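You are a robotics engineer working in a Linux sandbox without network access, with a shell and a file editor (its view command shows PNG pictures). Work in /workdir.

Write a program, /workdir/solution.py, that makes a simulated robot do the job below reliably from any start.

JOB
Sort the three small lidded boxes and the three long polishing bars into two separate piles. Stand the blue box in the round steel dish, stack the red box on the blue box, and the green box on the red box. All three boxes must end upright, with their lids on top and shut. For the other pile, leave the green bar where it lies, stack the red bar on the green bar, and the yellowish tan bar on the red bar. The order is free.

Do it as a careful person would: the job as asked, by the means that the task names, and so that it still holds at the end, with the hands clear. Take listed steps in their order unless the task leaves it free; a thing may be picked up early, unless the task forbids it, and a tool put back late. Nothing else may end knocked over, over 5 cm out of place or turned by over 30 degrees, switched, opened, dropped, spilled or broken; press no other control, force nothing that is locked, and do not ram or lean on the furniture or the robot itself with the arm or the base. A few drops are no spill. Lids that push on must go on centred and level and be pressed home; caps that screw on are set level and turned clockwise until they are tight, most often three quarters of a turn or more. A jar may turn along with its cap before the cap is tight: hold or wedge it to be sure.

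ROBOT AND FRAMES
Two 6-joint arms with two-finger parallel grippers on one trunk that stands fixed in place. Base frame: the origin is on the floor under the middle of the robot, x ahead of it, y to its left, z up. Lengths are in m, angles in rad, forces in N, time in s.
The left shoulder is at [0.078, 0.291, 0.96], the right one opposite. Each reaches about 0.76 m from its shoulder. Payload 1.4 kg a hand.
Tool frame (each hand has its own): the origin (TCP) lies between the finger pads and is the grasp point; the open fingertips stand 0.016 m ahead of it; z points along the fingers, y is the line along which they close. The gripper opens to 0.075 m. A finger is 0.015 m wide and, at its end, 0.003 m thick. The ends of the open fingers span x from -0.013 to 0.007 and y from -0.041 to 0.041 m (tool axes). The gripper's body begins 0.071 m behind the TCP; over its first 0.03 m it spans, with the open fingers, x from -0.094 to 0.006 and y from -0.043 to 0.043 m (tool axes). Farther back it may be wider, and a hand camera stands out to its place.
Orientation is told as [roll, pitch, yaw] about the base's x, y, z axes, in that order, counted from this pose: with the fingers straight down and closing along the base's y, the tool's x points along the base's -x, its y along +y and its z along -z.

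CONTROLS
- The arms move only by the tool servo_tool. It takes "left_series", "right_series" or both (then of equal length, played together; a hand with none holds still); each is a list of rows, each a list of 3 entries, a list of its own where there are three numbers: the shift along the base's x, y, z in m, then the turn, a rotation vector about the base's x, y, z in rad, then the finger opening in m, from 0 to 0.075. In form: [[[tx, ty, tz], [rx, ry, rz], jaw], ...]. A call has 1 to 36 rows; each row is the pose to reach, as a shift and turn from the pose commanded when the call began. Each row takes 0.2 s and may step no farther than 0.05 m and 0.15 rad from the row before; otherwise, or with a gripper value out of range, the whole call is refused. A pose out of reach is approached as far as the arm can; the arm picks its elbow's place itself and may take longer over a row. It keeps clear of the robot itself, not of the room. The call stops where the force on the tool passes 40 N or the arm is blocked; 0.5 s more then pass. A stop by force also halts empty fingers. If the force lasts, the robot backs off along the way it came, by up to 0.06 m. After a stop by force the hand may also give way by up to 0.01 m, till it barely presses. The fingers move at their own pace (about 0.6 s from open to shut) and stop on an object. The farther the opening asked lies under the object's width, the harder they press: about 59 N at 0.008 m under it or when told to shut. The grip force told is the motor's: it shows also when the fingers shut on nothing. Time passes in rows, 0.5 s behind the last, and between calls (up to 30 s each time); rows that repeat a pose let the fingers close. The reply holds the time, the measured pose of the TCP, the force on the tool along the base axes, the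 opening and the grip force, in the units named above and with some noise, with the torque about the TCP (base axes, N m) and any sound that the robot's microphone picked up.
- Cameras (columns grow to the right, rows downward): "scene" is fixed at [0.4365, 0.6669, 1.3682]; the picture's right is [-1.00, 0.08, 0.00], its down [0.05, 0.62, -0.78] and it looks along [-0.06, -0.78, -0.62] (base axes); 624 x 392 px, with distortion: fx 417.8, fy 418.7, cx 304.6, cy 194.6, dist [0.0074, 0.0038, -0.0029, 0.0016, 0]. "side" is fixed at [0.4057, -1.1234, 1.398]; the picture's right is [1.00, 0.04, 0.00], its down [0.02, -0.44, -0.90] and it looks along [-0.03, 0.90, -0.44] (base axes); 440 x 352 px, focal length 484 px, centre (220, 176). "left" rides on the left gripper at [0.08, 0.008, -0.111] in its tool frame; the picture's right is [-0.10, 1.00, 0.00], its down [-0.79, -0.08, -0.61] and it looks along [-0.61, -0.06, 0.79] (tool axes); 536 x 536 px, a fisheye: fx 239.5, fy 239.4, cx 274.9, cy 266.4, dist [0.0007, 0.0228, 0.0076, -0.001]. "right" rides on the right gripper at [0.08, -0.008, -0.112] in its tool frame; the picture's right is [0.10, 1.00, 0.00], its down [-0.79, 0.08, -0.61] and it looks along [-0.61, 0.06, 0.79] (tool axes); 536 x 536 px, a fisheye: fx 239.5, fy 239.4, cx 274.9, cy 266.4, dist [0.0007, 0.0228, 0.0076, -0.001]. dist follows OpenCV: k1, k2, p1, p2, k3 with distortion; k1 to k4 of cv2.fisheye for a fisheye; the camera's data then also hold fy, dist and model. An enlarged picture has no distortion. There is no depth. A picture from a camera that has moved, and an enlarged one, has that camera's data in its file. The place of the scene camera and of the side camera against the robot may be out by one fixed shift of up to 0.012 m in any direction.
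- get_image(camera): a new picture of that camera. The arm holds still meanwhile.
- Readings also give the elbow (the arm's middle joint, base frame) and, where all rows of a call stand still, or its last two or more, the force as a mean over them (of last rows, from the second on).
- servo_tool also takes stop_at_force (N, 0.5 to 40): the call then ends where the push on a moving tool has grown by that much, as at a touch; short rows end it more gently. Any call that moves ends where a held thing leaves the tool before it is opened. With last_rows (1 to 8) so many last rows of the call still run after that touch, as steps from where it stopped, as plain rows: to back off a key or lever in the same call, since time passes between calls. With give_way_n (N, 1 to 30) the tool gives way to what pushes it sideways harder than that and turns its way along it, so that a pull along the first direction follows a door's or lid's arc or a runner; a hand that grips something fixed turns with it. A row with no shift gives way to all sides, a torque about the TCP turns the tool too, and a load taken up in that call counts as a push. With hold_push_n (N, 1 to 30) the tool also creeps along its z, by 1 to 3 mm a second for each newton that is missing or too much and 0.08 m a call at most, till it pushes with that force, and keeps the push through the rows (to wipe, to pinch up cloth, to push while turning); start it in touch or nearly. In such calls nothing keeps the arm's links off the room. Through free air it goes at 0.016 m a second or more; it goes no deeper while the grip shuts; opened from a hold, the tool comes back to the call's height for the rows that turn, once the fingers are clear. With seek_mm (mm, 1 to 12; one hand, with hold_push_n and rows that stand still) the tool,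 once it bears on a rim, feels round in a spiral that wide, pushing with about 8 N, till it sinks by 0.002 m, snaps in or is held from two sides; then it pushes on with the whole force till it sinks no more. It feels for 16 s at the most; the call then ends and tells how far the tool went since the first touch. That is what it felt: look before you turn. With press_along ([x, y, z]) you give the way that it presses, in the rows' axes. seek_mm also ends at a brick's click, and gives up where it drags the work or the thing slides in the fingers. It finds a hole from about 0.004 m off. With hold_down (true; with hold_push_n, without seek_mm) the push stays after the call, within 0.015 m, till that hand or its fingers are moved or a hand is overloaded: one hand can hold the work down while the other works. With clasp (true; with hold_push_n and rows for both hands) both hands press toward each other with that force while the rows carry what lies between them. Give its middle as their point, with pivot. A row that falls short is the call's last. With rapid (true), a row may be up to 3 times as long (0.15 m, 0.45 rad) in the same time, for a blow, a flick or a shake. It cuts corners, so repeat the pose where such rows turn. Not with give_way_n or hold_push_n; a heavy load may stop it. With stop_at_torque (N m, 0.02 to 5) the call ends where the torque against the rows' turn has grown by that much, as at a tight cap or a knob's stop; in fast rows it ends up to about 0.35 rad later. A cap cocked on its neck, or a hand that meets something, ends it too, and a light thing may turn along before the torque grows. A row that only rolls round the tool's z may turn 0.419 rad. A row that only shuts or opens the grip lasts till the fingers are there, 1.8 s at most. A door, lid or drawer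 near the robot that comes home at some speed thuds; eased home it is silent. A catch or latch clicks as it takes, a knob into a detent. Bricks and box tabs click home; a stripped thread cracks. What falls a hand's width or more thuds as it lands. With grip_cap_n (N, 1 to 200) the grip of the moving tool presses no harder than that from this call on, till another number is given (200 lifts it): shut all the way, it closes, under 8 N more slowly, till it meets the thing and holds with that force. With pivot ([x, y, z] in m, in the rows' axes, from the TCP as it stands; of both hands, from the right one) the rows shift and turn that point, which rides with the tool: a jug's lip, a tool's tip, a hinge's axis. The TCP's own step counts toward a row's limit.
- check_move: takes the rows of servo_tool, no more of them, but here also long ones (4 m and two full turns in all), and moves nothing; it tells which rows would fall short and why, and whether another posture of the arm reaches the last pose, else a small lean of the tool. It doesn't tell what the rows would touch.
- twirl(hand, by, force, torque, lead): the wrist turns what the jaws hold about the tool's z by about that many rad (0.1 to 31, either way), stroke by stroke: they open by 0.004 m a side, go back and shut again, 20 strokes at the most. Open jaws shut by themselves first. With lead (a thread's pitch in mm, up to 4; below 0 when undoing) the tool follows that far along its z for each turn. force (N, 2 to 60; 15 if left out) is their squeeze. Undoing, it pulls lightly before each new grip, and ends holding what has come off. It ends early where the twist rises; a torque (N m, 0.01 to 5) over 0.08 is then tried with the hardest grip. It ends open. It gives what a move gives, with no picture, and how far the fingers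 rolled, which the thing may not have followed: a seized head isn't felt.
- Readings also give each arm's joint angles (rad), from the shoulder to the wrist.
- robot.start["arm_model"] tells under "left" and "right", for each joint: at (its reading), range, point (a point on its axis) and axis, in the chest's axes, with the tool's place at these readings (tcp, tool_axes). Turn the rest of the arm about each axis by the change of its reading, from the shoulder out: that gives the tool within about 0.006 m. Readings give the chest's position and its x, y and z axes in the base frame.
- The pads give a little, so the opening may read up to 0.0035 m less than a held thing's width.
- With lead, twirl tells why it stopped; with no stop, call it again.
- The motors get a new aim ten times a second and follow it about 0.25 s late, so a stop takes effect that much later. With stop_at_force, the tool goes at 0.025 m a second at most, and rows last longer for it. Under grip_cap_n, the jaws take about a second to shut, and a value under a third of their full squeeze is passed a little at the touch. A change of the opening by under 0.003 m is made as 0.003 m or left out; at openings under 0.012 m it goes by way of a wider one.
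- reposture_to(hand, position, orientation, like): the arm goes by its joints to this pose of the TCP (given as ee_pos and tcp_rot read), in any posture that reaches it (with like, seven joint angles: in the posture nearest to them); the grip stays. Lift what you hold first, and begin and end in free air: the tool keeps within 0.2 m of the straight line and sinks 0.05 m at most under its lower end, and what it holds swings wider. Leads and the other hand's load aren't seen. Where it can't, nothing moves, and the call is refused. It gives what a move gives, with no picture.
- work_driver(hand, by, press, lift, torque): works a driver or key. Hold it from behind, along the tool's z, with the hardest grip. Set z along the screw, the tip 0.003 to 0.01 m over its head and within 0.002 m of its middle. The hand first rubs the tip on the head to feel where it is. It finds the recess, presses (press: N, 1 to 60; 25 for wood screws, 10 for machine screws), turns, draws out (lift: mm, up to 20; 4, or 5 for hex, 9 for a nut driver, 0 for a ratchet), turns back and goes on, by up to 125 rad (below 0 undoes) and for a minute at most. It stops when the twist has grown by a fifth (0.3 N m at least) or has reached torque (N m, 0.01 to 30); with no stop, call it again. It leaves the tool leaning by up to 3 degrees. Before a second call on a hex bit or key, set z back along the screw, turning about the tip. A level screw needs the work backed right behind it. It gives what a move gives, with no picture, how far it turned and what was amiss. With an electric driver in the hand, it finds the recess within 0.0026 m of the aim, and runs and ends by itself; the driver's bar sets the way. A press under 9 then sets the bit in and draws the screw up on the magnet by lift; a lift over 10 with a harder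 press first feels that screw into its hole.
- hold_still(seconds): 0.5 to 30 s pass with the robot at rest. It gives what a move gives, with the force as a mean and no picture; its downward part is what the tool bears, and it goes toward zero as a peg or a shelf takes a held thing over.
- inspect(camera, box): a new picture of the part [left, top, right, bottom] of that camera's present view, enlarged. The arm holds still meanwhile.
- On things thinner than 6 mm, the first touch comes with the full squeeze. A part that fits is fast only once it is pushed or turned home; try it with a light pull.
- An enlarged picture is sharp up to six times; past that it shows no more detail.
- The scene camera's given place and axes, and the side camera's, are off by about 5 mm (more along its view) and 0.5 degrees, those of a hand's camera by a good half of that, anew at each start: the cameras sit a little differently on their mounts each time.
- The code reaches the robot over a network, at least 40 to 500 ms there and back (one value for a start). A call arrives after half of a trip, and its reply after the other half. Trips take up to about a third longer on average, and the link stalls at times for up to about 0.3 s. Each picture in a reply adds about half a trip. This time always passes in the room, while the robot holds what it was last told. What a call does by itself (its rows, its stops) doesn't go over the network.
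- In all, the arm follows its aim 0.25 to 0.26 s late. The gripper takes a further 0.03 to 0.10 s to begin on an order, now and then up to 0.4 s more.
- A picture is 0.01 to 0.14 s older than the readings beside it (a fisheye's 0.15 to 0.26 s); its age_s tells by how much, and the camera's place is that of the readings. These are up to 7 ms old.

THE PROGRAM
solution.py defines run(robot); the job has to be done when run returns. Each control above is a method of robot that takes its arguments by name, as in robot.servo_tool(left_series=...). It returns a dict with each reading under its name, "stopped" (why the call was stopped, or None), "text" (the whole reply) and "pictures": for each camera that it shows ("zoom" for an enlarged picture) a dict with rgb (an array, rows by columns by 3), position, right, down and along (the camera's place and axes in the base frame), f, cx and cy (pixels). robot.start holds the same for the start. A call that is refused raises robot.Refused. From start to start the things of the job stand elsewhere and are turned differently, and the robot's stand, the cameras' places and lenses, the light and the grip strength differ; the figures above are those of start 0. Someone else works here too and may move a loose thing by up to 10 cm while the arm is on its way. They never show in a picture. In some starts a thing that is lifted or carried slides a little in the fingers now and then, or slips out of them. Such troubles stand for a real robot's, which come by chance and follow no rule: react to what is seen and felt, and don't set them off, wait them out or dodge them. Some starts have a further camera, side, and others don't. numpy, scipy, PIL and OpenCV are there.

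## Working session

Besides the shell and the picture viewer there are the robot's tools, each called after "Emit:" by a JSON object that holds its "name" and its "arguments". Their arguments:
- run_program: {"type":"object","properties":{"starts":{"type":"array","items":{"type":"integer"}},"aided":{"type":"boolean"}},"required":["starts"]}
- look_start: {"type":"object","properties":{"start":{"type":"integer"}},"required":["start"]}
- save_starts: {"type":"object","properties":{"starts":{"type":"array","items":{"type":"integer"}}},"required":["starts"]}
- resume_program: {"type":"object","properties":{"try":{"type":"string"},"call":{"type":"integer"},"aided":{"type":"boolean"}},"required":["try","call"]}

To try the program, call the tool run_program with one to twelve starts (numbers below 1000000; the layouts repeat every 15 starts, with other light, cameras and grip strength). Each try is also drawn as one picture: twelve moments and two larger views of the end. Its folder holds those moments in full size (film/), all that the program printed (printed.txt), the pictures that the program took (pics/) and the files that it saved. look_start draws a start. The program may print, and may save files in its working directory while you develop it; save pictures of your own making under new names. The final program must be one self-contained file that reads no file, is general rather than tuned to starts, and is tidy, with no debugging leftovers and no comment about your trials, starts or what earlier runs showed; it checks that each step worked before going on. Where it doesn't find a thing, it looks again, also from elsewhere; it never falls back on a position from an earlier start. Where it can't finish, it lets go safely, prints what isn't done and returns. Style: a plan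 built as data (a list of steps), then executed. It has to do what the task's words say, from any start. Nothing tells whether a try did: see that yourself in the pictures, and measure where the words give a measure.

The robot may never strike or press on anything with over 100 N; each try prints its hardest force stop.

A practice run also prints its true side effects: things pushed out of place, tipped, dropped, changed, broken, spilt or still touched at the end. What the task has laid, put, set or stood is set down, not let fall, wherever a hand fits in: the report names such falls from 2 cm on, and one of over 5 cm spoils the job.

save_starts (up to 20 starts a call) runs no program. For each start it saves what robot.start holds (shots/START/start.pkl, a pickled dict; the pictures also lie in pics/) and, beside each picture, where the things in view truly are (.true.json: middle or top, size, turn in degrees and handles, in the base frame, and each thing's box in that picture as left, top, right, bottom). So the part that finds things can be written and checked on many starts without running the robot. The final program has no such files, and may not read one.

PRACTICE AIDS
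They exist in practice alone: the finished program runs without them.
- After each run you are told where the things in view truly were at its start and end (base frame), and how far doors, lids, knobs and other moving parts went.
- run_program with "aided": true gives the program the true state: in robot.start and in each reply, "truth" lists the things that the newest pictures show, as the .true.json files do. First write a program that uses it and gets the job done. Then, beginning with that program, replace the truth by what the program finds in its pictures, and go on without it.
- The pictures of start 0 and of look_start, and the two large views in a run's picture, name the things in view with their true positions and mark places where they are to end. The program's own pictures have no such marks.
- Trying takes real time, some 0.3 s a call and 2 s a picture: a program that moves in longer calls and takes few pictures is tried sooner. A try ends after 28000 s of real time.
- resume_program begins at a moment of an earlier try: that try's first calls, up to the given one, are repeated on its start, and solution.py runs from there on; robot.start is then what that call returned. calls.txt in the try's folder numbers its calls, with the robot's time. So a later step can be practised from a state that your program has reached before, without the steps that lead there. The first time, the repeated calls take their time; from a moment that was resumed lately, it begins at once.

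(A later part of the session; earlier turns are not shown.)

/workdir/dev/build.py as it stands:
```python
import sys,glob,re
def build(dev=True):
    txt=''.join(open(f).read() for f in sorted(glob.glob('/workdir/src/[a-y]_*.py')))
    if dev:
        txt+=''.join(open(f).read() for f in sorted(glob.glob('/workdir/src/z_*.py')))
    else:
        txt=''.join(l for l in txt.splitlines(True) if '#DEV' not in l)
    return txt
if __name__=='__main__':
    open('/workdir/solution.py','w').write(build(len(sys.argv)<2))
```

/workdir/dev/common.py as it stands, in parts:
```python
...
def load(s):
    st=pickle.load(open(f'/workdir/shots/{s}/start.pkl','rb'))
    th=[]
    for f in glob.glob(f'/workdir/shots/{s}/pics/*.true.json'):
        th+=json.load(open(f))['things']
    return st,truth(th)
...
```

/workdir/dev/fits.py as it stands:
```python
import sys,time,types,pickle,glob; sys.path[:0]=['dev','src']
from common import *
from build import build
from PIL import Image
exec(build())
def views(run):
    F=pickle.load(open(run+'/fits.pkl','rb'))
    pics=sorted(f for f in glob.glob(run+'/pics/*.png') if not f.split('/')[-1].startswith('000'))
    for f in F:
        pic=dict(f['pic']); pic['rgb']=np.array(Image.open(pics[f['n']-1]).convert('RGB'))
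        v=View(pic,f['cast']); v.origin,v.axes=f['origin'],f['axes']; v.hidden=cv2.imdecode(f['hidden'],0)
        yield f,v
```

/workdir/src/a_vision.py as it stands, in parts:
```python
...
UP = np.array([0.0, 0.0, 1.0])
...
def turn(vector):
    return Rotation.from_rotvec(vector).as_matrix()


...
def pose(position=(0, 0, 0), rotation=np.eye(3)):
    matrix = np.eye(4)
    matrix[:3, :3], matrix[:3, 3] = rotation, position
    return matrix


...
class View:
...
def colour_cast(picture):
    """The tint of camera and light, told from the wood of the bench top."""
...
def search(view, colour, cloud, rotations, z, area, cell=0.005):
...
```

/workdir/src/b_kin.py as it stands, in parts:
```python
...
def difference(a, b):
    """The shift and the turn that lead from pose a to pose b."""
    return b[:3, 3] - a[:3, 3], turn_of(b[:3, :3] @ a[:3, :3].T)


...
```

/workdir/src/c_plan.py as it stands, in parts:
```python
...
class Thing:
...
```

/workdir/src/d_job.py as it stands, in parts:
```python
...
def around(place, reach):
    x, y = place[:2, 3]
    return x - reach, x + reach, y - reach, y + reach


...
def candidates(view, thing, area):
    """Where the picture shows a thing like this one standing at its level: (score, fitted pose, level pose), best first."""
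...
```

View /workdir/view/a.png

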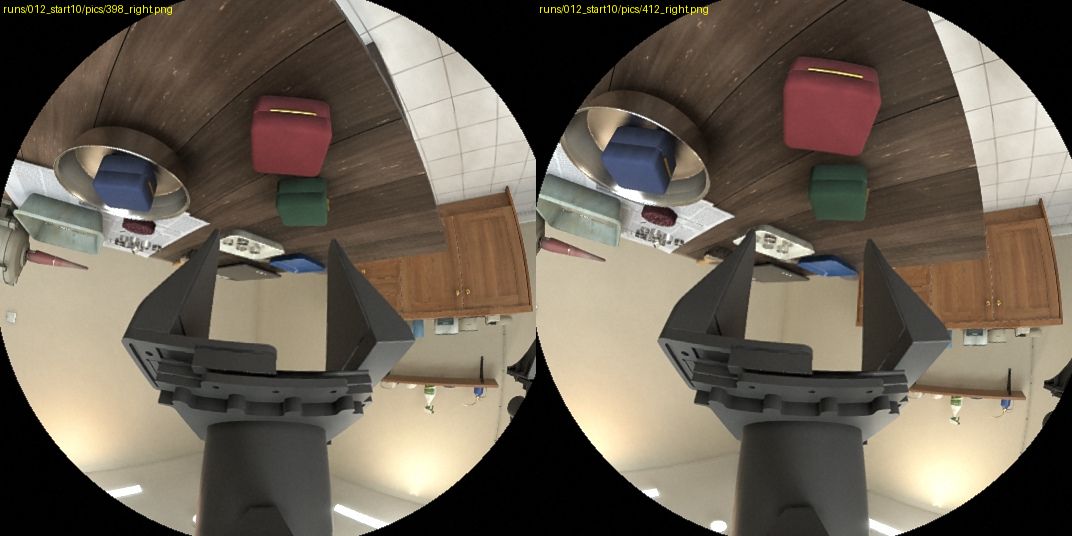

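```bash
cd /workdir && grep -v neighbour runs/012_start10/log.txt | grep measure | sed -n '/#6[0-9]\]/,/#86\]/p' | cut -c1-150; cat > dev/t1.py <<'EOF'
exec(open("dev/fits.py").read())
import json
np.set_printoptions(precision=3,suppress=True)
pic=json.load(open('runs/012_start10/pics/398_right.json')); pic['rgb']=np.array(Image.open('runs/012_start10/pics/398_right.png').convert('RGB'))
v=View(pic,colour_cast(load(10)[0]['pictures']['right']))
for col,P in (('red',pose((0.429,0.072,0.781),turn(UP*np.radians(135)))),('green',pose((0.485,0.164,0.781),turn(UP*np.radians(59)))),('blue',pose((0.578,-0.007,0.795),turn(UP*np.radians(30))))):
    for reach in (0.008,0.02,0.03):
        S,q,s=fit(v,col,BOX.cloud,P,[.02,.02,.02,.1,.1,.2],reach)
        print(col,reach,q,(S-P)[:3,3]*1000,np.degrees(difference(P,S)[1]))
EOF
python dev/t1.py
```

```text
[498 #60] measure green bar [ 0.5245 -0.173 ] yaw 89 q 1.00 share 0.51 lean [-0.5 -1.  -0.1] sag 1.2 err [-0.5  5.   0. ] yaw 3.4
[506 #61] measure failed green bar 1.0 0.11666666666666667 0.9999999971109851 0.00030576227152778745
[547 #63] measure dish [ 0.5802 -0.0069] yaw 0 q 0.70 share 1.00 lean [-1.   0.6  0.2] sag -4.2 err [0.2 3.1 0. ] yaw 0.0
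[553 #65] measure blue box [ 0.3973 -0.03  ] yaw 13 q 1.00 share 1.00 lean [-1.4 -0.5  0.5] sag -4.5 err [0.3 5.  0. ] yaw 2.8
[578 #67] measure blue box [ 0.3975 -0.0375] yaw 11 q 0.99 share 1.00 lean [-1.1  0.   0.9] sag -0.8 err [ 0.5 -2.5  0. ] yaw 0.8
[582 #68] measure blue box [ 0.3969 -0.0377] yaw 11 q 1.00 share 1.00 lean [-1.3 -0.1  1.1] sag 0.5 err [-0.1 -2.7  0. ] yaw 0.7
[586 #69] measure blue box [ 0.3964 -0.0372] yaw 11 q 0.96 share 1.00 lean [-1.1 -0.9  0.9] sag 0.3 err [-0.6 -2.2  0. ] yaw 1.2
[602 #75] measure dish [ 0.5821 -0.007 ] yaw 0 q 0.67 share 0.82 lean [-1.7  1.1  1.4] sag -2.1 err [2.1 3.  0. ] yaw 0.0
[606 #77] measure dish [ 0.5803 -0.0084] yaw 0 q 0.65 share 0.82 lean [-1.4  1.7  1.1] sag -4.3 err [0.3 1.6 0. ] yaw 0.0
[610 #78] measure dish [ 0.5799 -0.0087] yaw 0 q 0.61 share 0.80 lean [-1.4  1.7  1.1] sag -4.1 err [-0.1  1.3  0. ] yaw 0.0
[621 #80] measure blue box [ 0.5803 -0.0061] yaw 31 q 0.85 share 1.00 lean [-1.8  1.   1.5] sag -1.1 err [2.3 0.9 0. ] yaw 0.8
[649 #82] measure red box [0.43   0.0784] yaw 48 q 1.00 share 1.00 lean [-1.7 -1.   0.7] sag -13.7 err [1.  6.4 0. ] yaw 2.8
[675 #84] measure red box [0.4302 0.0712] yaw 46 q 1.00 share 1.00 lean [-1.2  0.   1. ] sag 0.4 err [ 1.2 -0.8  0. ] yaw 0.7
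[701 #86] measure red box [0.4567 0.1049] yaw 48 q 0.62 share 1.00 lean [-3.  -0.8  1.8] sag -13.4 err [27.7 32.9  0. ] yaw 2.7
red 0.008 0.9833333333333333 [0.604 1.017 3.858] [-0.819 -1.118  2.257]
red 0.02 0.975 [0.602 1.021 3.856] [-0.803 -1.102  2.263]
red 0.03 0.975 [0.591 1.005 3.868] [-0.809 -1.117  2.272]
green 0.008 1.0 [ 1.501 10.    -1.253] [-3.009 -0.177  1.952]
green 0.02 1.0 [ 1.473  9.973 -1.229] [-3.01  -0.167  1.978]
green 0.03 1.0 [ 2.252 11.171 -2.05 ] [-1.959  0.249  3.269]
blue 0.008 0.8166666666666667 [ 8.931 11.097  4.169] [-2.426  2.615 -1.025]
blue 0.02 0.825 [ 8.873 11.069  4.183] [-2.338  2.569 -1.044]
blue 0.03 0.8166666666666667 [ 8.714 11.04   4.229] [-2.35   2.556 -1.106]
```

```bash
cd /workdir && cat >> dev/t1.py <<'EOF'
th=Thing('red box','red',BOX,pose((0.43,0.0712,0.781),turn(UP*0.8)))
for sag in (0,-0.0137):
    v.origin=np.array(pic['position'])+sag*UP
    print([(round(float(c[0]),2),c[1][:3,3],c[2][:3,3]) for c in candidates(v,th,around(th.pose,0.16))])
    print([(round(float(c[0]),2),c[1][:3,3]) for c in search(v,'red',BOX.cloud,[turn(a*UP) for a in np.arange(0,1.57,.2)],0.781,around(th.pose,0.16))])
EOF
python dev/t1.py | tail -4; grep "#8[12]\]" runs/012_start10/log.txt | cut -c1-200
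```

```text
[(0.97, array([0.43 , 0.073, 0.785]), array([0.435, 0.076, 0.781]))]
[(0.98, array([0.435, 0.076, 0.781]))]
[(0.94, array([0.429, 0.073, 0.772]), array([0.425, 0.066, 0.781]))]
[(0.78, array([0.425, 0.066, 0.781]))]
[649 #81] locate red box [((0.98), ([0.429, 0.077]))]
[649 #82] measure red box [0.43   0.0784] yaw 48 q 1.00 share 1.00 lean [-1.7 -1.   0.7] sag -13.7 err [1.  6.4 0. ] yaw 2.8
[649 #82]   neighbour blue box [((0.24), ([0.64 , 0.006])), ((0.16), ([0.641, 0.01 ]))]
[649 #82]   neighbour green box [((0.2), ([0.511, 0.214])), ((0.2), ([0.511, 0.231]))]
[649 #82] grasp left pitch 40 cost 0.96 clasp -0.67 [0.001 0.013 0.01 ] [-0.    0.02 -1.52]
[649 #82] travel right [ 0.132 -0.56   0.97 ] merit 0.000 cruise 0.913
[664 #82] travel left [0.427 0.081 0.866] merit 0.000 cruise 0.918
```

```bash
cd /workdir; ls; wc -l src/*.py; cat src/a_vision.py
```

```text
dev
pics
runs
shots
solution.py
src
start0
view
  214 src/a_vision.py
  245 src/b_kin.py
  153 src/c_plan.py
  427 src/d_job.py
   80 src/z_dev.py
 1119 total
import itertools
from dataclasses import dataclass, field

import cv2
import numpy as np
from scipy.spatial.transform import Rotation

BENCH_Z = 0.76
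UP = np.array([0.0, 0.0, 1.0])


def unit(v):
    return v / np.linalg.norm(v, axis=-1, keepdims=True)


def turn(vector):
    return Rotation.from_rotvec(vector).as_matrix()


def turn_of(matrix):
    return Rotation.from_matrix(matrix).as_rotvec()


def pose(position=(0, 0, 0), rotation=np.eye(3)):
    matrix = np.eye(4)
    matrix[:3, :3], matrix[:3, 3] = rotation, position
    return matrix


def apply(matrix, points):
    return points @ matrix[:3, :3].T + matrix[:3, 3]


def ramp(value, low, high):
    return np.clip((value - low) / (high - low), 0.0, 1.0)


def rounded_block(half, radius, count=400):
    k = np.arange(count) + 0.5
    z, angle = 1 - 2 * k / count, k * np.pi * (3 - np.sqrt(5))
    ways = np.c_[np.sqrt(1 - z * z) * np.cos(angle), np.sqrt(1 - z * z) * np.sin(angle), z]
    return np.sign(ways) * (np.array(half) - radius) + radius * ways


def circle(radius, z, count=72):
    angle = np.linspace(0, 2 * np.pi, count, endpoint=False)
    return np.c_[radius * np.cos(angle), radius * np.sin(angle), np.full(count, z)]


class View:
    def __init__(self, picture, cast=(0.0, 0.0)):
        self.picture = picture
        self.origin = np.array(picture["position"], float)
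        self.axes = np.array([picture["right"], picture["down"], picture["along"]], float)
        self.rgb = cv2.GaussianBlur(picture["rgb"].astype(np.float32), (0, 0), 0.7) + 5
        self.cast = cast
        self.maps = {}
        self.hidden = np.zeros(self.rgb.shape[:2], np.uint8)

    def project(self, points):
        pic = self.picture
        x, y, z = np.moveaxis((points - self.origin) @ self.axes.T, -1, 0)
        k = pic.get("dist")
        if pic.get("model") == "fisheye":
            r = np.hypot(x, y) + 1e-9
            a = np.arctan2(r, z)
            scale = np.where(a < 1.1, a * np.polyval([*k[::-1], 1], a * a), 9 * a) / r
            x, y = x * scale, y * scale
        else:
            x, y = x / np.maximum(z, 1e-3), y / np.maximum(z, 1e-3)
            if k is not None:
                q = np.minimum(x * x + y * y, 2.0)
                scale = np.polyval([k[4], k[1], k[0], 1], q)
                x, y = (x * scale + 2 * k[2] * x * y + k[3] * (q + 2 * x * x),
                        y * scale + 2 * k[3] * x * y + k[2] * (q + 2 * y * y))
        pixels = np.stack([pic["f"] * x + pic["cx"], pic.get("fy", pic["f"]) * y + pic["cy"]], -1)
        return np.clip(pixels - 0.5, -5000, 5000)

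    def chroma(self):
        red, green, blue = np.moveaxis(np.log(self.rgb), -1, 0)
        return red - green - self.cast[0], blue - green - self.cast[1], green

    def likeness(self, colour):
        if colour not in self.maps:
            u, v, light = self.chroma()
            w = 0.87 * u + v
            if colour == "red":
                m = ramp(w, 0.05, 0.4) * ramp(u - v, 0.1, 0.3)
            elif colour == "blue":
                m = ramp(w, 0.03, 0.2) * ramp(v - u, -0.25, 0.05)
            elif colour == "green":
                m = ramp(-w, 0.08, 0.4) * ramp(-u - 0.2 * v, -0.05, 0.15)
            elif colour in ("yellow", "brass"):
                m = ramp(-w, 0.04, 0.24) * ramp(u, -0.12, -0.02) * ramp(-v, 0.12, 0.25)
                m = m * ramp(light, 3.6, 4.1) if colour == "yellow" else m
            elif colour == "steel":
                m = ramp(light, np.log(60), np.log(130)) * ramp(0.45 - np.abs(u - v), 0, 0.2) * ramp(0.2 - np.abs(w), 0, 0.1)
            elif colour == "bright":
                m = light
            self.maps[colour] = m.astype(np.float32)
        return np.where(self.hidden > 0, np.float32(np.nan), self.maps[colour])

    def sample(self, image, points):
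        pixels = self.project(points).astype(np.float32)
        flat = pixels.reshape(-1, pixels.shape[-2], 2)
        values = cv2.remap(image, flat, None, cv2.INTER_LINEAR, borderValue=(np.nan,) * 4)
        return values.reshape(pixels.shape[:-1] + image.shape[2:])

    def outline(self, cloud, count):
        middle = cloud.mean(0)
        along = unit(middle - self.origin)
        first = unit(np.cross(along, self.axes[1] + 0.01))
        rays = cloud - self.origin
        flat = np.c_[rays @ first, rays @ np.cross(along, first)] / (rays @ along)[:, None]
        loop = cv2.convexHull(flat.astype(np.float32), returnPoints=False).ravel()
        loop = np.r_[loop, loop[0]]
        run = np.r_[0, np.cumsum(np.linalg.norm(np.diff(flat[loop], axis=0), axis=1))]
        at = (np.arange(count) + 0.5) / count * run[-1]
        piece = np.searchsorted(run, at) - 1
        a, b = cloud[loop[piece]], cloud[loop[piece + 1]]
        points = a + (b - a) * ((at - run[piece]) / np.diff(run)[piece])[:, None]
        outward = unit(np.cross(b - a, points - self.origin))
        return points, outward * np.sign(np.sum(outward * (points - middle), 1))[:, None]

    def hide(self, cloud, margin=0.002):
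        points, outward = self.outline(cloud, 60)
        cv2.fillPoly(self.hidden, [self.project(points + margin * outward).round().astype(np.int32)], 1)

    def frame(self, cloud, margin=0.02):
        """The square of the picture that holds these points."""
        points, outward = self.outline(cloud, 40)
        pixels = self.project(points + margin * outward)
        middle, half = (pixels.min(0) + pixels.max(0)) / 2, max(np.ptp(pixels, axis=0).max() / 2, 20)
        size = np.array(self.rgb.shape[1::-1])
        return [int(v) for v in (*np.clip(middle - half, 0, size - 40), *np.clip(middle + half, 40, size))]

    def pixel_size(self, point):
        return np.linalg.norm(point - self.origin) / self.picture["f"]


def colour_cast(picture):
    """The tint of camera and light, told from the wood of the bench top."""
    view = View(picture)
    spots = np.stack(np.meshgrid(np.arange(0.38, 0.62, 0.01), np.arange(-0.35, 0.35, 0.01), BENCH_Z), -1)[:, :, 0]
    red, blue = (view.sample(channel, spots) for channel in view.chroma()[:2])
    wood = red - blue > np.nanpercentile(red - blue, 35)
    return np.median(red[wood]) - 0.21, np.median(blue[wood]) + 0.17


def probes(view, cloud):
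    points, outward = view.outline(cloud, 32)
    middle = cloud.mean(0)
    gap = max(0.003, 1.5 * view.pixel_size(middle))
    inner = np.r_[points - gap * outward, (points[::2] + middle) / 2]
    return inner, points + (gap + 0.002) * outward


def match(view, image, inner, outer):
    """Inside minus outside."""
    a, b = view.sample(image, inner), view.sample(image, outer)
    seen_a, seen_b = np.isfinite(a).sum(-1), np.isfinite(b).sum(-1)
    return np.nansum(a, -1) / (seen_a + 0.1 * (a.shape[-1] - seen_a) + 1) - np.nansum(b, -1) / (seen_b + 1)


def search(view, colour, cloud, rotations, z, area, cell=0.005):
    image = view.likeness(colour)
    xs, ys = np.arange(area[0], area[1], cell), np.arange(area[2], area[3], cell)
    grid = np.stack([*np.meshgrid(xs, ys), np.full((len(ys), len(xs)), z)], -1)
    mask = cv2.erode((view.sample(np.nan_to_num(image, nan=1), grid) > 0.45).astype(np.uint8), np.ones((3, 3), np.uint8))
    tile = (np.arange(len(ys))[:, None] // 24) * 1000 + np.arange(len(xs)) // 24
    found = []
    for key in np.unique(tile[mask > 0]):
        spots = grid[(mask > 0) & (tile == key)]
        middle = spots.mean(0)
        best = (-1, None)
        for rotation in rotations:
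            inner, outer = probes(view, cloud @ rotation.T + middle)
            shift = (spots - middle)[:, None]
            score = match(view, image, inner + shift, outer + shift)
            if score.max() > best[0]:
                best = (score.max(), pose(spots[score.argmax()], rotation))
        found.append(best)
    return sorted(found, key=lambda item: -item[0])


def fit(view, colour, cloud, guess, slack, reach=0.008):
    image = view.likeness(colour)
    pixel = view.pixel_size(guess[:3, 3])
    frame = np.kron(np.eye(2), guess[:3, :3])
    prior = frame @ np.diag(1 / np.square(slack)) @ frame.T
    now = guess.copy()
    for span in np.geomspace(max(reach, 4 * pixel), max(0.0015, 3 * pixel), 8):
        points, outward = view.outline(apply(now, cloud), 120)
        step = span / 12
        offsets = np.arange(-16, 17) * step
        profile = view.sample(image, points[:, None] + offsets[:, None] * outward[:, None])
        window = np.lib.stride_tricks.sliding_window_view(profile, 9, axis=1)
        drop = np.nan_to_num(window @ (np.array([1, 2, 3, 3, 0, -3, -3, -2, -1]) / 9))
        peak = (drop * (1 - 0.4 * (offsets[4:-4] / span) ** 2))[:, 1:-1].argmax(1) + 1
        before, top, after = (drop[np.arange(len(peak)), peak + k] for k in (-1, 0, 1))
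        error = offsets[peak + 4] + step * np.clip((before - after) / (2 * (before + after - 2 * top) - 1e-6), -1, 1)
        seen = np.isfinite(profile[:, 8:-8]).all(1)
        weight = seen * ramp(top, 0.1, 0.4)
        jacobian = np.c_[outward, np.cross(points - now[:3, 3], outward)]
        offset = np.r_[now[:3, 3] - guess[:3, 3], turn_of(now[:3, :3] @ guess[:3, :3].T)]
        change = np.zeros(6)
        for _ in range(4):
            w = weight / (1 + ((error - jacobian @ change) / (span / 3)) ** 2) ** 2 / max(2 * pixel, 0.001) ** 2
            change = np.linalg.solve(jacobian.T * w @ jacobian + prior, jacobian.T @ (w * error) - prior @ offset)
        now = pose(now[:3, 3] + change[:3], turn(change[3:]) @ now[:3, :3])
    rest = error - jacobian @ change
    good = (weight > 0.3) & (np.abs(rest) < max(0.0008, 1.2 * pixel))
    dev_fit(view, colour, cloud, guess, slack, now, points, outward, error, good, seen, rest)  #DEV
    return now, good.sum() / max(seen.sum(), 1), seen.mean()
```

```bash
cd /workdir; cat src/b_kin.py
```

```text
# ---------------------------------------------------------------- the arm and the hand

FINGERS_DOWN = np.diag([-1.0, 1.0, -1.0])


class Kinematics:
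    """Closed-form joint angles of one arm, from the model that the robot gives of it."""

    def __init__(self, model, chest):
        points, axes = np.array(model["point"]) + chest, np.array(model["axis"])
        tool = np.array(model["tool_axes"]).T
        self.foot = points[0]
        self.limits = np.delete(model["range"], 2, 0)
        wrist = points[6] + axes[6] * ((points[5] - points[6]) @ axes[6])
        self.wrist_in_tool = tool.T @ (wrist - np.array(model["tcp"]) - chest)
        radial = np.cross(axes[1], UP)
        shoulder, elbow, knuckle, centre = ((p - self.foot) @ radial + 1j * p[2] for p in (*points[[1, 3, 4]], wrist))
        self.shoulder, self.upper, self.fore = shoulder, abs(elbow - shoulder), abs(knuckle - elbow)
        self.signs = np.sign([axes[0][2], 1, 1, 1, axes[5] @ radial, axes[6] @ tool[:, 2]])
        self.wrist_link = self.signs[4] * (knuckle - centre) / (axes[5] @ radial + 1j * axes[5][2])
        at_start = self._angles(pose(np.array(model["tcp"]) + chest, tool)[None])[0][0]
        self.rest, self.rest_tool = np.delete(model["at"], 2), pose(np.array(model["tcp"]) + chest, tool)
        self.hinges = list(zip(np.delete(points, 2, 0), unit(np.delete(axes, 2, 0))))
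        self.zero = self.rest - self.signs * at_start

    def tool_at(self, joints):
        result = np.eye(4)
        for (point, axis), angle in zip(self.hinges, joints - self.rest):
            rotation = turn(axis * angle)
            result = result @ pose(point - rotation @ point, rotation)
        return result @ self.rest_tool

    def _angles(self, poses):
        x_tool, z_tool = poses[:, :3, 0], poses[:, :3, 2]
        wrist = poses[:, :3, 3] + poses[:, :3, :3] @ self.wrist_in_tool
        plan = (wrist[:, 0] - self.foot[0]) + 1j * (wrist[:, 1] - self.foot[1])
        radial = unit(np.c_[plan.real, plan.imag, np.zeros(len(plan))])
        across = np.cross(UP, radial)
        axis = unit(np.cross(z_tool, across))
        heading = np.sum(axis * radial, 1) + 1j * axis[:, 2]
        span = np.abs(plan) + 1j * wrist[:, 2] + self.wrist_link * heading - self.shoulder
        length = np.abs(span)
        rise = np.arccos(np.clip((length ** 2 + self.upper ** 2 - self.fore ** 2) / (2 * length * self.upper), -1, 1))
        upper = np.angle(span) + rise
        fore = np.angle(span - self.upper * np.exp(1j * upper))
        roll = np.arctan2(np.sum(np.cross(x_tool, axis) * z_tool, 1), -np.sum(x_tool * axis, 1))
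        sway = np.arcsin(np.clip(np.sum(z_tool * across, 1), -1, 1))
        angles = np.c_[np.angle(plan), -upper, upper - fore, fore - np.angle(heading), sway, roll]
        return angles, self.upper + self.fore - length

    def joints(self, poses):
        angles, spare = self._angles(poses)
        return self.zero + self.signs * angles, spare

    def margin(self, poses):
        """How far each pose is from the joints' ends and from full stretch, in rad; below 0 is out of reach."""
        joints, spare = self.joints(poses)
        return np.minimum(np.minimum(joints - self.limits[:, 0], self.limits[:, 1] - joints).min(1), 8 * spare)


def lattice(lower, upper, spacing=0.009):
    """Points that fill the solid between two rectangles, each given as (x0, x1, y0, y1, z)."""
    points = []
    for t in np.linspace(0, 1, int(abs(upper[4] - lower[4]) / spacing) + 2):
        x0, x1, y0, y1, z = np.array(lower) * (1 - t) + np.array(upper) * t
        xs, ys = (np.linspace(a, b, int(abs(b - a) / spacing) + 2) for a, b in ((x0, x1), (y0, y1)))
        points += [(x, y, z) for x in xs for y in ys]
    return np.array(points)


FINGER_TIP = lattice((-0.009, 0.007, 0, 0.0035, 0.016), (-0.047, 0.007, 0, 0.012, -0.029))
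FINGER_ROOT = lattice((-0.047, 0.007, 0, 0.012, -0.029), (-0.094, 0.007, 0, 0.029, -0.062), 0.015)
HAND_BODY = lattice((-0.094, 0.007, -0.05, 0.05, -0.062), (-0.094, 0.007, -0.05, 0.05, -0.09), 0.02)
HAND_WRIST = lattice((-0.088, -0.013, -0.03, 0.03, -0.09), (-0.088, -0.013, -0.03, 0.03, -0.2), 0.03)
HAND_CAMERA = np.r_[lattice((0.07, 0.103, -0.021, 0.021, -0.102), (0.07, 0.103, -0.021, 0.021, -0.137), 0.018),
                    lattice((-0.013, 0.07, -0.011, 0.011, -0.112), (-0.013, 0.07, -0.011, 0.011, -0.126), 0.025)]


def fingers(part, opening):
    return [(part + [0, opening / 2, 0]) * [1, side, 1] for side in (-1, 1)]


def hand_parts(opening):
    return [*fingers(FINGER_TIP, opening), *fingers(FINGER_ROOT, opening), HAND_BODY, HAND_WRIST]


def raised(matrix, height):
    return pose(height * UP) @ matrix


def difference(a, b):
    """The shift and the turn that lead from pose a to pose b."""
    return b[:3, 3] - a[:3, 3], turn_of(b[:3, :3] @ a[:3, :3].T)


def line(a, b, count):
    shift, twist = difference(a, b)
    return np.array([pose(a[:3, 3] + t * shift, turn(t * twist) @ a[:3, :3]) for t in np.linspace(0, 1, count)])


def wrapped(angle):
    return (angle + np.pi) % (2 * np.pi) - np.pi


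class Arm:
    """One arm: where its hand truly is, how it is moved, and what its camera sees."""

    FRICTION = np.array([3.0, 12.0, 6.5, 4.0, 5.0, 4.0]) * 1e-3    # rad by which each joint trails its command

    def __init__(self, robot, name):
        self.robot, self.name, self.reading = robot, name, robot.start
        self.kinematics = Kinematics(robot.start["arm_model"][name], np.array(robot.start["chest position"]))
        self.lean, self.sag = np.eye(3), 0.0      # what the pictures add to the read turn and height
        self.lag = np.zeros(6)
        self.opening = 0.075
        picture = robot.start["pictures"][name]
        self.whole = View(picture)
        self.camera = np.linalg.inv(self.tool) @ pose(self.whole.origin, self.whole.axes.T)
        self.cast = colour_cast(picture)

    @property
    def tool(self):
        read = Rotation.from_euler("xyz", self.reading[self.name + "_tcp_rot"]).as_matrix() @ FINGERS_DOWN
        return pose(np.array(self.reading[self.name + "_ee_pos"]) + self.sag * UP, read @ self.lean)

    @property
    def width(self):
        return self.reading[self.name + "_gripper_width"]

    def as_read(self, poses):
        return raised(poses, -self.sag) @ pose(rotation=self.lean.T)

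    def margin(self, poses):
        return self.kinematics.margin(self.as_read(np.asarray(poses)))

    def within_reach(self, goal):
        """The goal, or a pose near it that the arm reaches: drawn in, pushed out or leant along the arm."""
        radial = unit((goal[:3, 3] - self.kinematics.foot) * [1, 1, 0])
        changes = sorted(itertools.product(np.arange(-20, 7) * 0.01, np.arange(-4, 9) * 0.1), key=lambda c: abs(c[0]) + 0.15 * abs(c[1]))
        poses = np.array([pose(goal[:3, 3] + shift * radial, turn(lean * np.cross(radial, UP)) @ goal[:3, :3]) for shift, lean in changes])
        return poses[np.minimum(self.margin(poses), 0.02).argmax()]

    def arc(self, start, end, count):
        """A path that swings round the shoulder and keeps the hand's tilt."""
        ends = []
        for matrix in (start, end):
            radial = complex(*(matrix[:2, 3] - self.kinematics.foot[:2]))
            heading = np.arctan2(-matrix[0, 1], matrix[1, 1])
            tilt = turn_of(turn(-heading * UP) @ matrix[:3, :3] @ FINGERS_DOWN)
            ends.append(np.r_[abs(radial), np.angle(radial), matrix[2, 3], wrapped(heading - np.angle(radial)), tilt])
        return np.array([pose([*(self.kinematics.foot[:2] + r * np.array([np.cos(a), np.sin(a)])), z],
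                              turn((a + heading) * UP) @ turn(tilt) @ FINGERS_DOWN)
                         for r, a, z, heading, *tilt in np.linspace(*ends, count)])

    def follow(self, path, speed, **options):
        """Moves along a dense path at so many m a row. Returns why it stopped early, or None."""
        path = np.r_[self.tool[None], path]
        steps = [max(np.linalg.norm(shift), np.linalg.norm(twist) / 4) for shift, twist in map(difference, path, path[1:])]
        run = np.r_[0, np.cumsum(steps) + 1e-9 * np.arange(len(steps))]
        count = int(np.ceil(1.4 * run[-1] / speed)) + 1
        t = np.linspace(0, 1, count + 1)
        joints = self.kinematics.joints(self.as_read(path))[0]
        wanted = np.array([np.interp((0.2 * t + 0.8 * t * t * (3 - 2 * t)) * run[-1], run, q) for q in joints.T]).T
        for first in range(1, len(wanted), 24):
            stopped = self._send(wanted[first:first + 24], options)
            if stopped:
                return stopped
        return None

    def _send(self, wanted, options):
        start = at = self._joints()
        lag, poses = self.lag, [self.kinematics.tool_at(start + self.lag)]
        for q in wanted:
            lag = np.clip(lag + 8 * (q - at), np.minimum(-self.FRICTION, lag), np.maximum(self.FRICTION, lag))
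            command, at = self.kinematics.tool_at(q + lag), q
            shift, twist = map(np.linalg.norm, difference(poses[-1], command))
            poses += list(line(poses[-1], command, int(max(shift / 0.045, twist / 0.14)) + 2)[1:])
        poses = poses[:36]
        stopped = self._call([[*map(list, difference(poses[0], p)), self.opening] for p in poses[1:] + poses[-1:]], **options)
        reached = self._joints()
        commanded = self.kinematics.joints(poses[-1][None])[0][0]
        self.lag = np.zeros(6) if stopped else np.clip(commanded - reached, -0.06, 0.06)
        self.lag += 0.3 * (np.abs(reached - start) > 0.03) * (np.sign(reached - start) * self.FRICTION - self.lag)
        return stopped

    def _joints(self):
        return self.kinematics.joints(self.as_read(self.tool[None]))[0][0]

    def _call(self, rows, **options):
        self.reading = self.robot.servo_tool(**{self.name + "_series": rows}, **options)
        dev_call(self, rows)  #DEV
        return self.reading["stopped"]

    def move(self, goal, speed=0.008, **options):
        return self.follow(line(self.tool, goal, 8)[1:], speed, **options)

    def settle(self, goal, speed=0.008, tolerance=0.0015):
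        for _ in range(3):
            stopped = self.move(goal, speed)
            shift, twist = difference(self.tool, goal)
            if stopped or (np.linalg.norm(shift) < tolerance and np.linalg.norm(twist) < 0.015):
                break
        return stopped

    def set_opening(self, opening):
        self.opening = float(np.clip(opening, 0, 0.075))
        self._call([[[0, 0, 0], [0, 0, 0], self.opening]] * 3)

    def true_up(self, seen, level):
        """Corrects the hand's tilt and height by a thing that was seen at this pose, but stands upright at this level."""
        tool = self.tool
        tilt = turn(np.cross(seen[:3, 2], UP))
        rotation = tilt @ seen[:3, :3]
        place = tool[:3, 3] + tilt @ (seen[:3, 3] - tool[:3, 3])
        self.lean = self.lean @ tool[:3, :3].T @ tilt @ tool[:3, :3]
        self.sag += level - place[2]
        return pose([*place[:2], level], turn(np.arctan2(rotation[1, 0], rotation[0, 0]) * UP))

    def posed(self, view):
        """The view as taken from where the hand is now held to be."""
        camera = self.tool @ self.camera
        view.origin, view.axes = camera[:3, 3], camera[:3, :3].T
        return view

    def look(self, at=None):
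        """The whole picture, or an enlarged one of these points."""
        if at is None:
            picture = self.robot.get_image(camera=self.name)["pictures"][self.name]
        else:
            picture = self.robot.inspect(camera=self.name, box=self.posed(self.whole).frame(at))["pictures"]["zoom"]
        return self.posed(View(picture, self.cast))

    def hide_in(self, view, behind=None):
        """Masks the hand in its own picture, but not a finger that these points lie in front of."""
        reach = np.array([1.0, 1.0])
        if behind is not None:
            across = apply(np.linalg.inv(self.tool), behind)[:, 1]
            reach = np.array([-across.min(), across.max()])
        parts = [HAND_BODY, HAND_WRIST]
        for part in (FINGER_TIP, FINGER_ROOT):
            parts += [finger for finger, out in zip(fingers(part, self.width), reach) if out > self.width / 2 + 0.004]
        for part in parts:
            view.hide(apply(self.tool, part), 0.003)
```

```bash
cd /workdir; cat src/c_plan.py
```

```text
# ---------------------------------------------------------------- the things, and how to take and set them

@dataclass(eq=False)
class Shape:
    half: np.ndarray       # half of its size along its own x, y and z; the fingers close along y
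    cloud: np.ndarray      # points whose outline is the thing's outline
    period: float          # the turn after which the outline is the same again
    seat: float            # the height over its foot at which it bears another thing


BOX = Shape(np.array([0.027, 0.027, 0.021]), rounded_block((0.027, 0.027, 0.02), 0.006) - 0.001 * UP, np.pi / 2, 0.037)
BAR = Shape(np.array([0.055, 0.015, 0.012]), rounded_block((0.055, 0.015, 0.012), 0.002), np.pi, 0.024)
DISH = Shape(np.array([0.075, 0.075, 0.021]), circle(0.0745, 0.021), 0.1, 0.014)
SHELF = pose((0.0, 0.0, 0.7)), np.array([0.165, 0.44, 0.167])     # the robot's own mounting plate


@dataclass(eq=False)
class Thing:
    name: str
    colour: str
    shape: Shape
    pose: np.ndarray = None
    on: "Thing" = None     # what it stands on, None for the bench
    clasp: float = 0.0     # above 0 where a box's clasp and hinge were seen on its x sides, below 0 on its y sides
    measured: bool = False     # whether its pose comes from a close look
    mistaken: list = field(default_factory=list)       # where something else was taken for it

    @property
    def foot(self):
        return BENCH_Z if self.on is None else self.on.foot + self.on.shape.seat

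    @property
    def level(self):
        return self.foot + self.shape.half[2]

    @property
    def yaw(self):
        return np.arctan2(self.pose[1, 0], self.pose[0, 0])

    @property
    def cloud(self):
        return apply(self.pose, self.shape.cloud)

    def put(self, place):
        """Takes a new pose, in that one of its like-looking turns which is nearest to the old."""
        turned = np.arctan2(place[1, 0], place[0, 0]) - self.yaw
        period = self.shape.period
        turned = 0.0 if self.shape is DISH else (turned + period / 2) % period - period / 2
        self.pose = pose([*place[:2, 3], self.level], turn((self.yaw + turned) * UP))

    def distance(self, points):
        if self.shape is not DISH:
            return block_distance(points, self.pose, self.shape.half + [0.002, 0.002, 0])
        x, y, z = np.moveaxis(points - self.pose[:3, 3], -1, 0)
        wall = np.clip(z, -0.021, 0.021)
        return np.hypot(np.hypot(x, y) - (0.068 + wall / 3), z - wall) - 0.002


def block_distance(points, place, half):
    beyond = np.abs(apply(np.linalg.inv(place), points)) - half
    return np.linalg.norm(np.maximum(beyond, 0), axis=-1) + np.minimum(beyond.max(-1), 0)


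def clearance(poses, points, obstacles):
    """For each pose of the hand, the least distance of these points on it from the things and the robot's plate."""
    placed = np.einsum("nij,pj->npi", poses[:, :3, :3], points) + poses[:, None, :3, 3]
    gaps = [thing.distance(placed) for thing in obstacles] + [block_distance(placed, *SHELF)]
    return np.min(gaps, axis=(0, 2))


def room(poses, opening, obstacles):
    """Like clearance, for the whole hand; all but the fingertips has to keep farther off."""
    tips = np.concatenate(fingers(FINGER_TIP, opening))
    rest = np.concatenate([*hand_parts(opening)[2:], HAND_CAMERA])
    lowest = (poses[:, 2, :3] @ rest.T).min(1) + poses[:, 2, 3] - BENCH_Z
    return np.minimum(clearance(poses, tips, obstacles), 0.5 * np.minimum(clearance(poses, rest, obstacles), lowest - 0.01))


def headroom(poses, points, obstacles):
    """The least height of these points on the hand over anything that they come near."""
    placed = (np.einsum("nij,pj->npi", poses[:, :3, :3], points) + poses[:, None, :3, 3]).reshape(-1, 3)
    gaps = [placed[:, 2] - BENCH_Z, block_distance(placed, *SHELF)]
    for thing in obstacles:
        near = thing.distance(placed * [1, 1, 0] + (thing.level + thing.shape.half[2]) * UP) < 0.045
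        gaps.append(placed[near, 2] - thing.level - thing.shape.half[2])
    return np.concatenate(gaps).min()


TIP_GAP = 0.004        # the fingertips end this far above the foot of what they hold
LOOKOUT = 0.085        # the hand looks at its work from this much higher


@dataclass
class Grasp:
    arm: Arm
    hold: np.ndarray       # the tool's pose in the thing's frame
    opening: float
    cost: float


def holds(thing):
    """Every way to hold a thing by two opposite sides: (tool pose in its frame, opening, cost)."""
    for quarter in range(0, 4, 1 if thing.shape is BOX else 2):
        on_clasp = thing.shape is BOX and (thing.clasp > 0 if quarter % 2 else thing.clasp < 0)
        for pitch in np.radians([-15, 0, 10, 20, 25, 30, 35, 40]):
            rotation = turn(quarter * np.pi / 2 * UP) @ turn([0, -pitch, 0]) @ FINGERS_DOWN
            height = TIP_GAP - thing.shape.half[2] - (FINGER_TIP @ rotation[2]).min()
            place = -0.006 * rotation[:, 2] * [1, 1, 0] + height * UP
            opening = min(2 * thing.shape.half[1] + 0.016 + 0.005 * on_clasp, 0.075)
            yield pose(place, rotation), opening, 1.5 * on_clasp + 0.3 * abs(pitch)


def goals(thing, support):
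    """Every way to stand a thing on the middle of its support: its poses, and what each costs for being askew."""
    angles = np.radians(np.arange(0, 360, 15))
    place = [*support.pose[:2, 3], support.foot + support.shape.seat + thing.shape.half[2]]
    period = support.shape.period
    askew = np.abs((angles + period / 2) % period - period / 2) * (support.shape is not DISH)
    return np.array([pose(place, turn((support.yaw + angle) * UP)) for angle in angles]), askew + 0.4 * (askew > 0.01)


def station_cost(arm, poses, opening, obstacles):
    """What it costs to work at each of these tool poses: infinite out of reach or without room."""
    margin = np.minimum(arm.margin(poses), arm.margin(raised(poses, LOOKOUT - 0.02)))
    cost = np.full(len(poses), np.inf)
    reached = margin > 0.02
    if reached.any():
        gap = room(poses[reached], opening, obstacles)
        cost[reached] = np.where(gap > 0.001, 3 * ramp(-gap, -0.014, 0) ** 2 + 2 * ramp(-margin[reached], -0.3, 0) ** 2, np.inf)
    return cost


def best_goal(arm, hold, opening, thing, support, things):
    """The cheapest pose to set a thing down in with this hold on it, and its cost."""
    places, askew = goals(thing, support)
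    others = [other for other in things if other not in (thing, support) or other.shape is DISH]
    cost = askew + station_cost(arm, places @ hold, opening - 0.004, others)
    return places[cost.argmin()], cost.min()


def grasps(arms, thing, support, things):
    """The holds with which an arm can both take the thing and set it on its support, the best first."""
    found = []
    for arm, (hold, opening, cost) in itertools.product(arms, holds(thing)):
        others = [other for other in things if other is not thing and (other is not thing.on or other.shape is DISH)]
        cost += station_cost(arm, (thing.pose @ hold)[None], opening, others)[0]
        if np.isfinite(cost):
            cost += best_goal(arm, hold, opening, thing, support, things)[1]
        if np.isfinite(cost):
            found.append(Grasp(arm, hold, opening, cost))
    return sorted(found, key=lambda grasp: grasp.cost)
```

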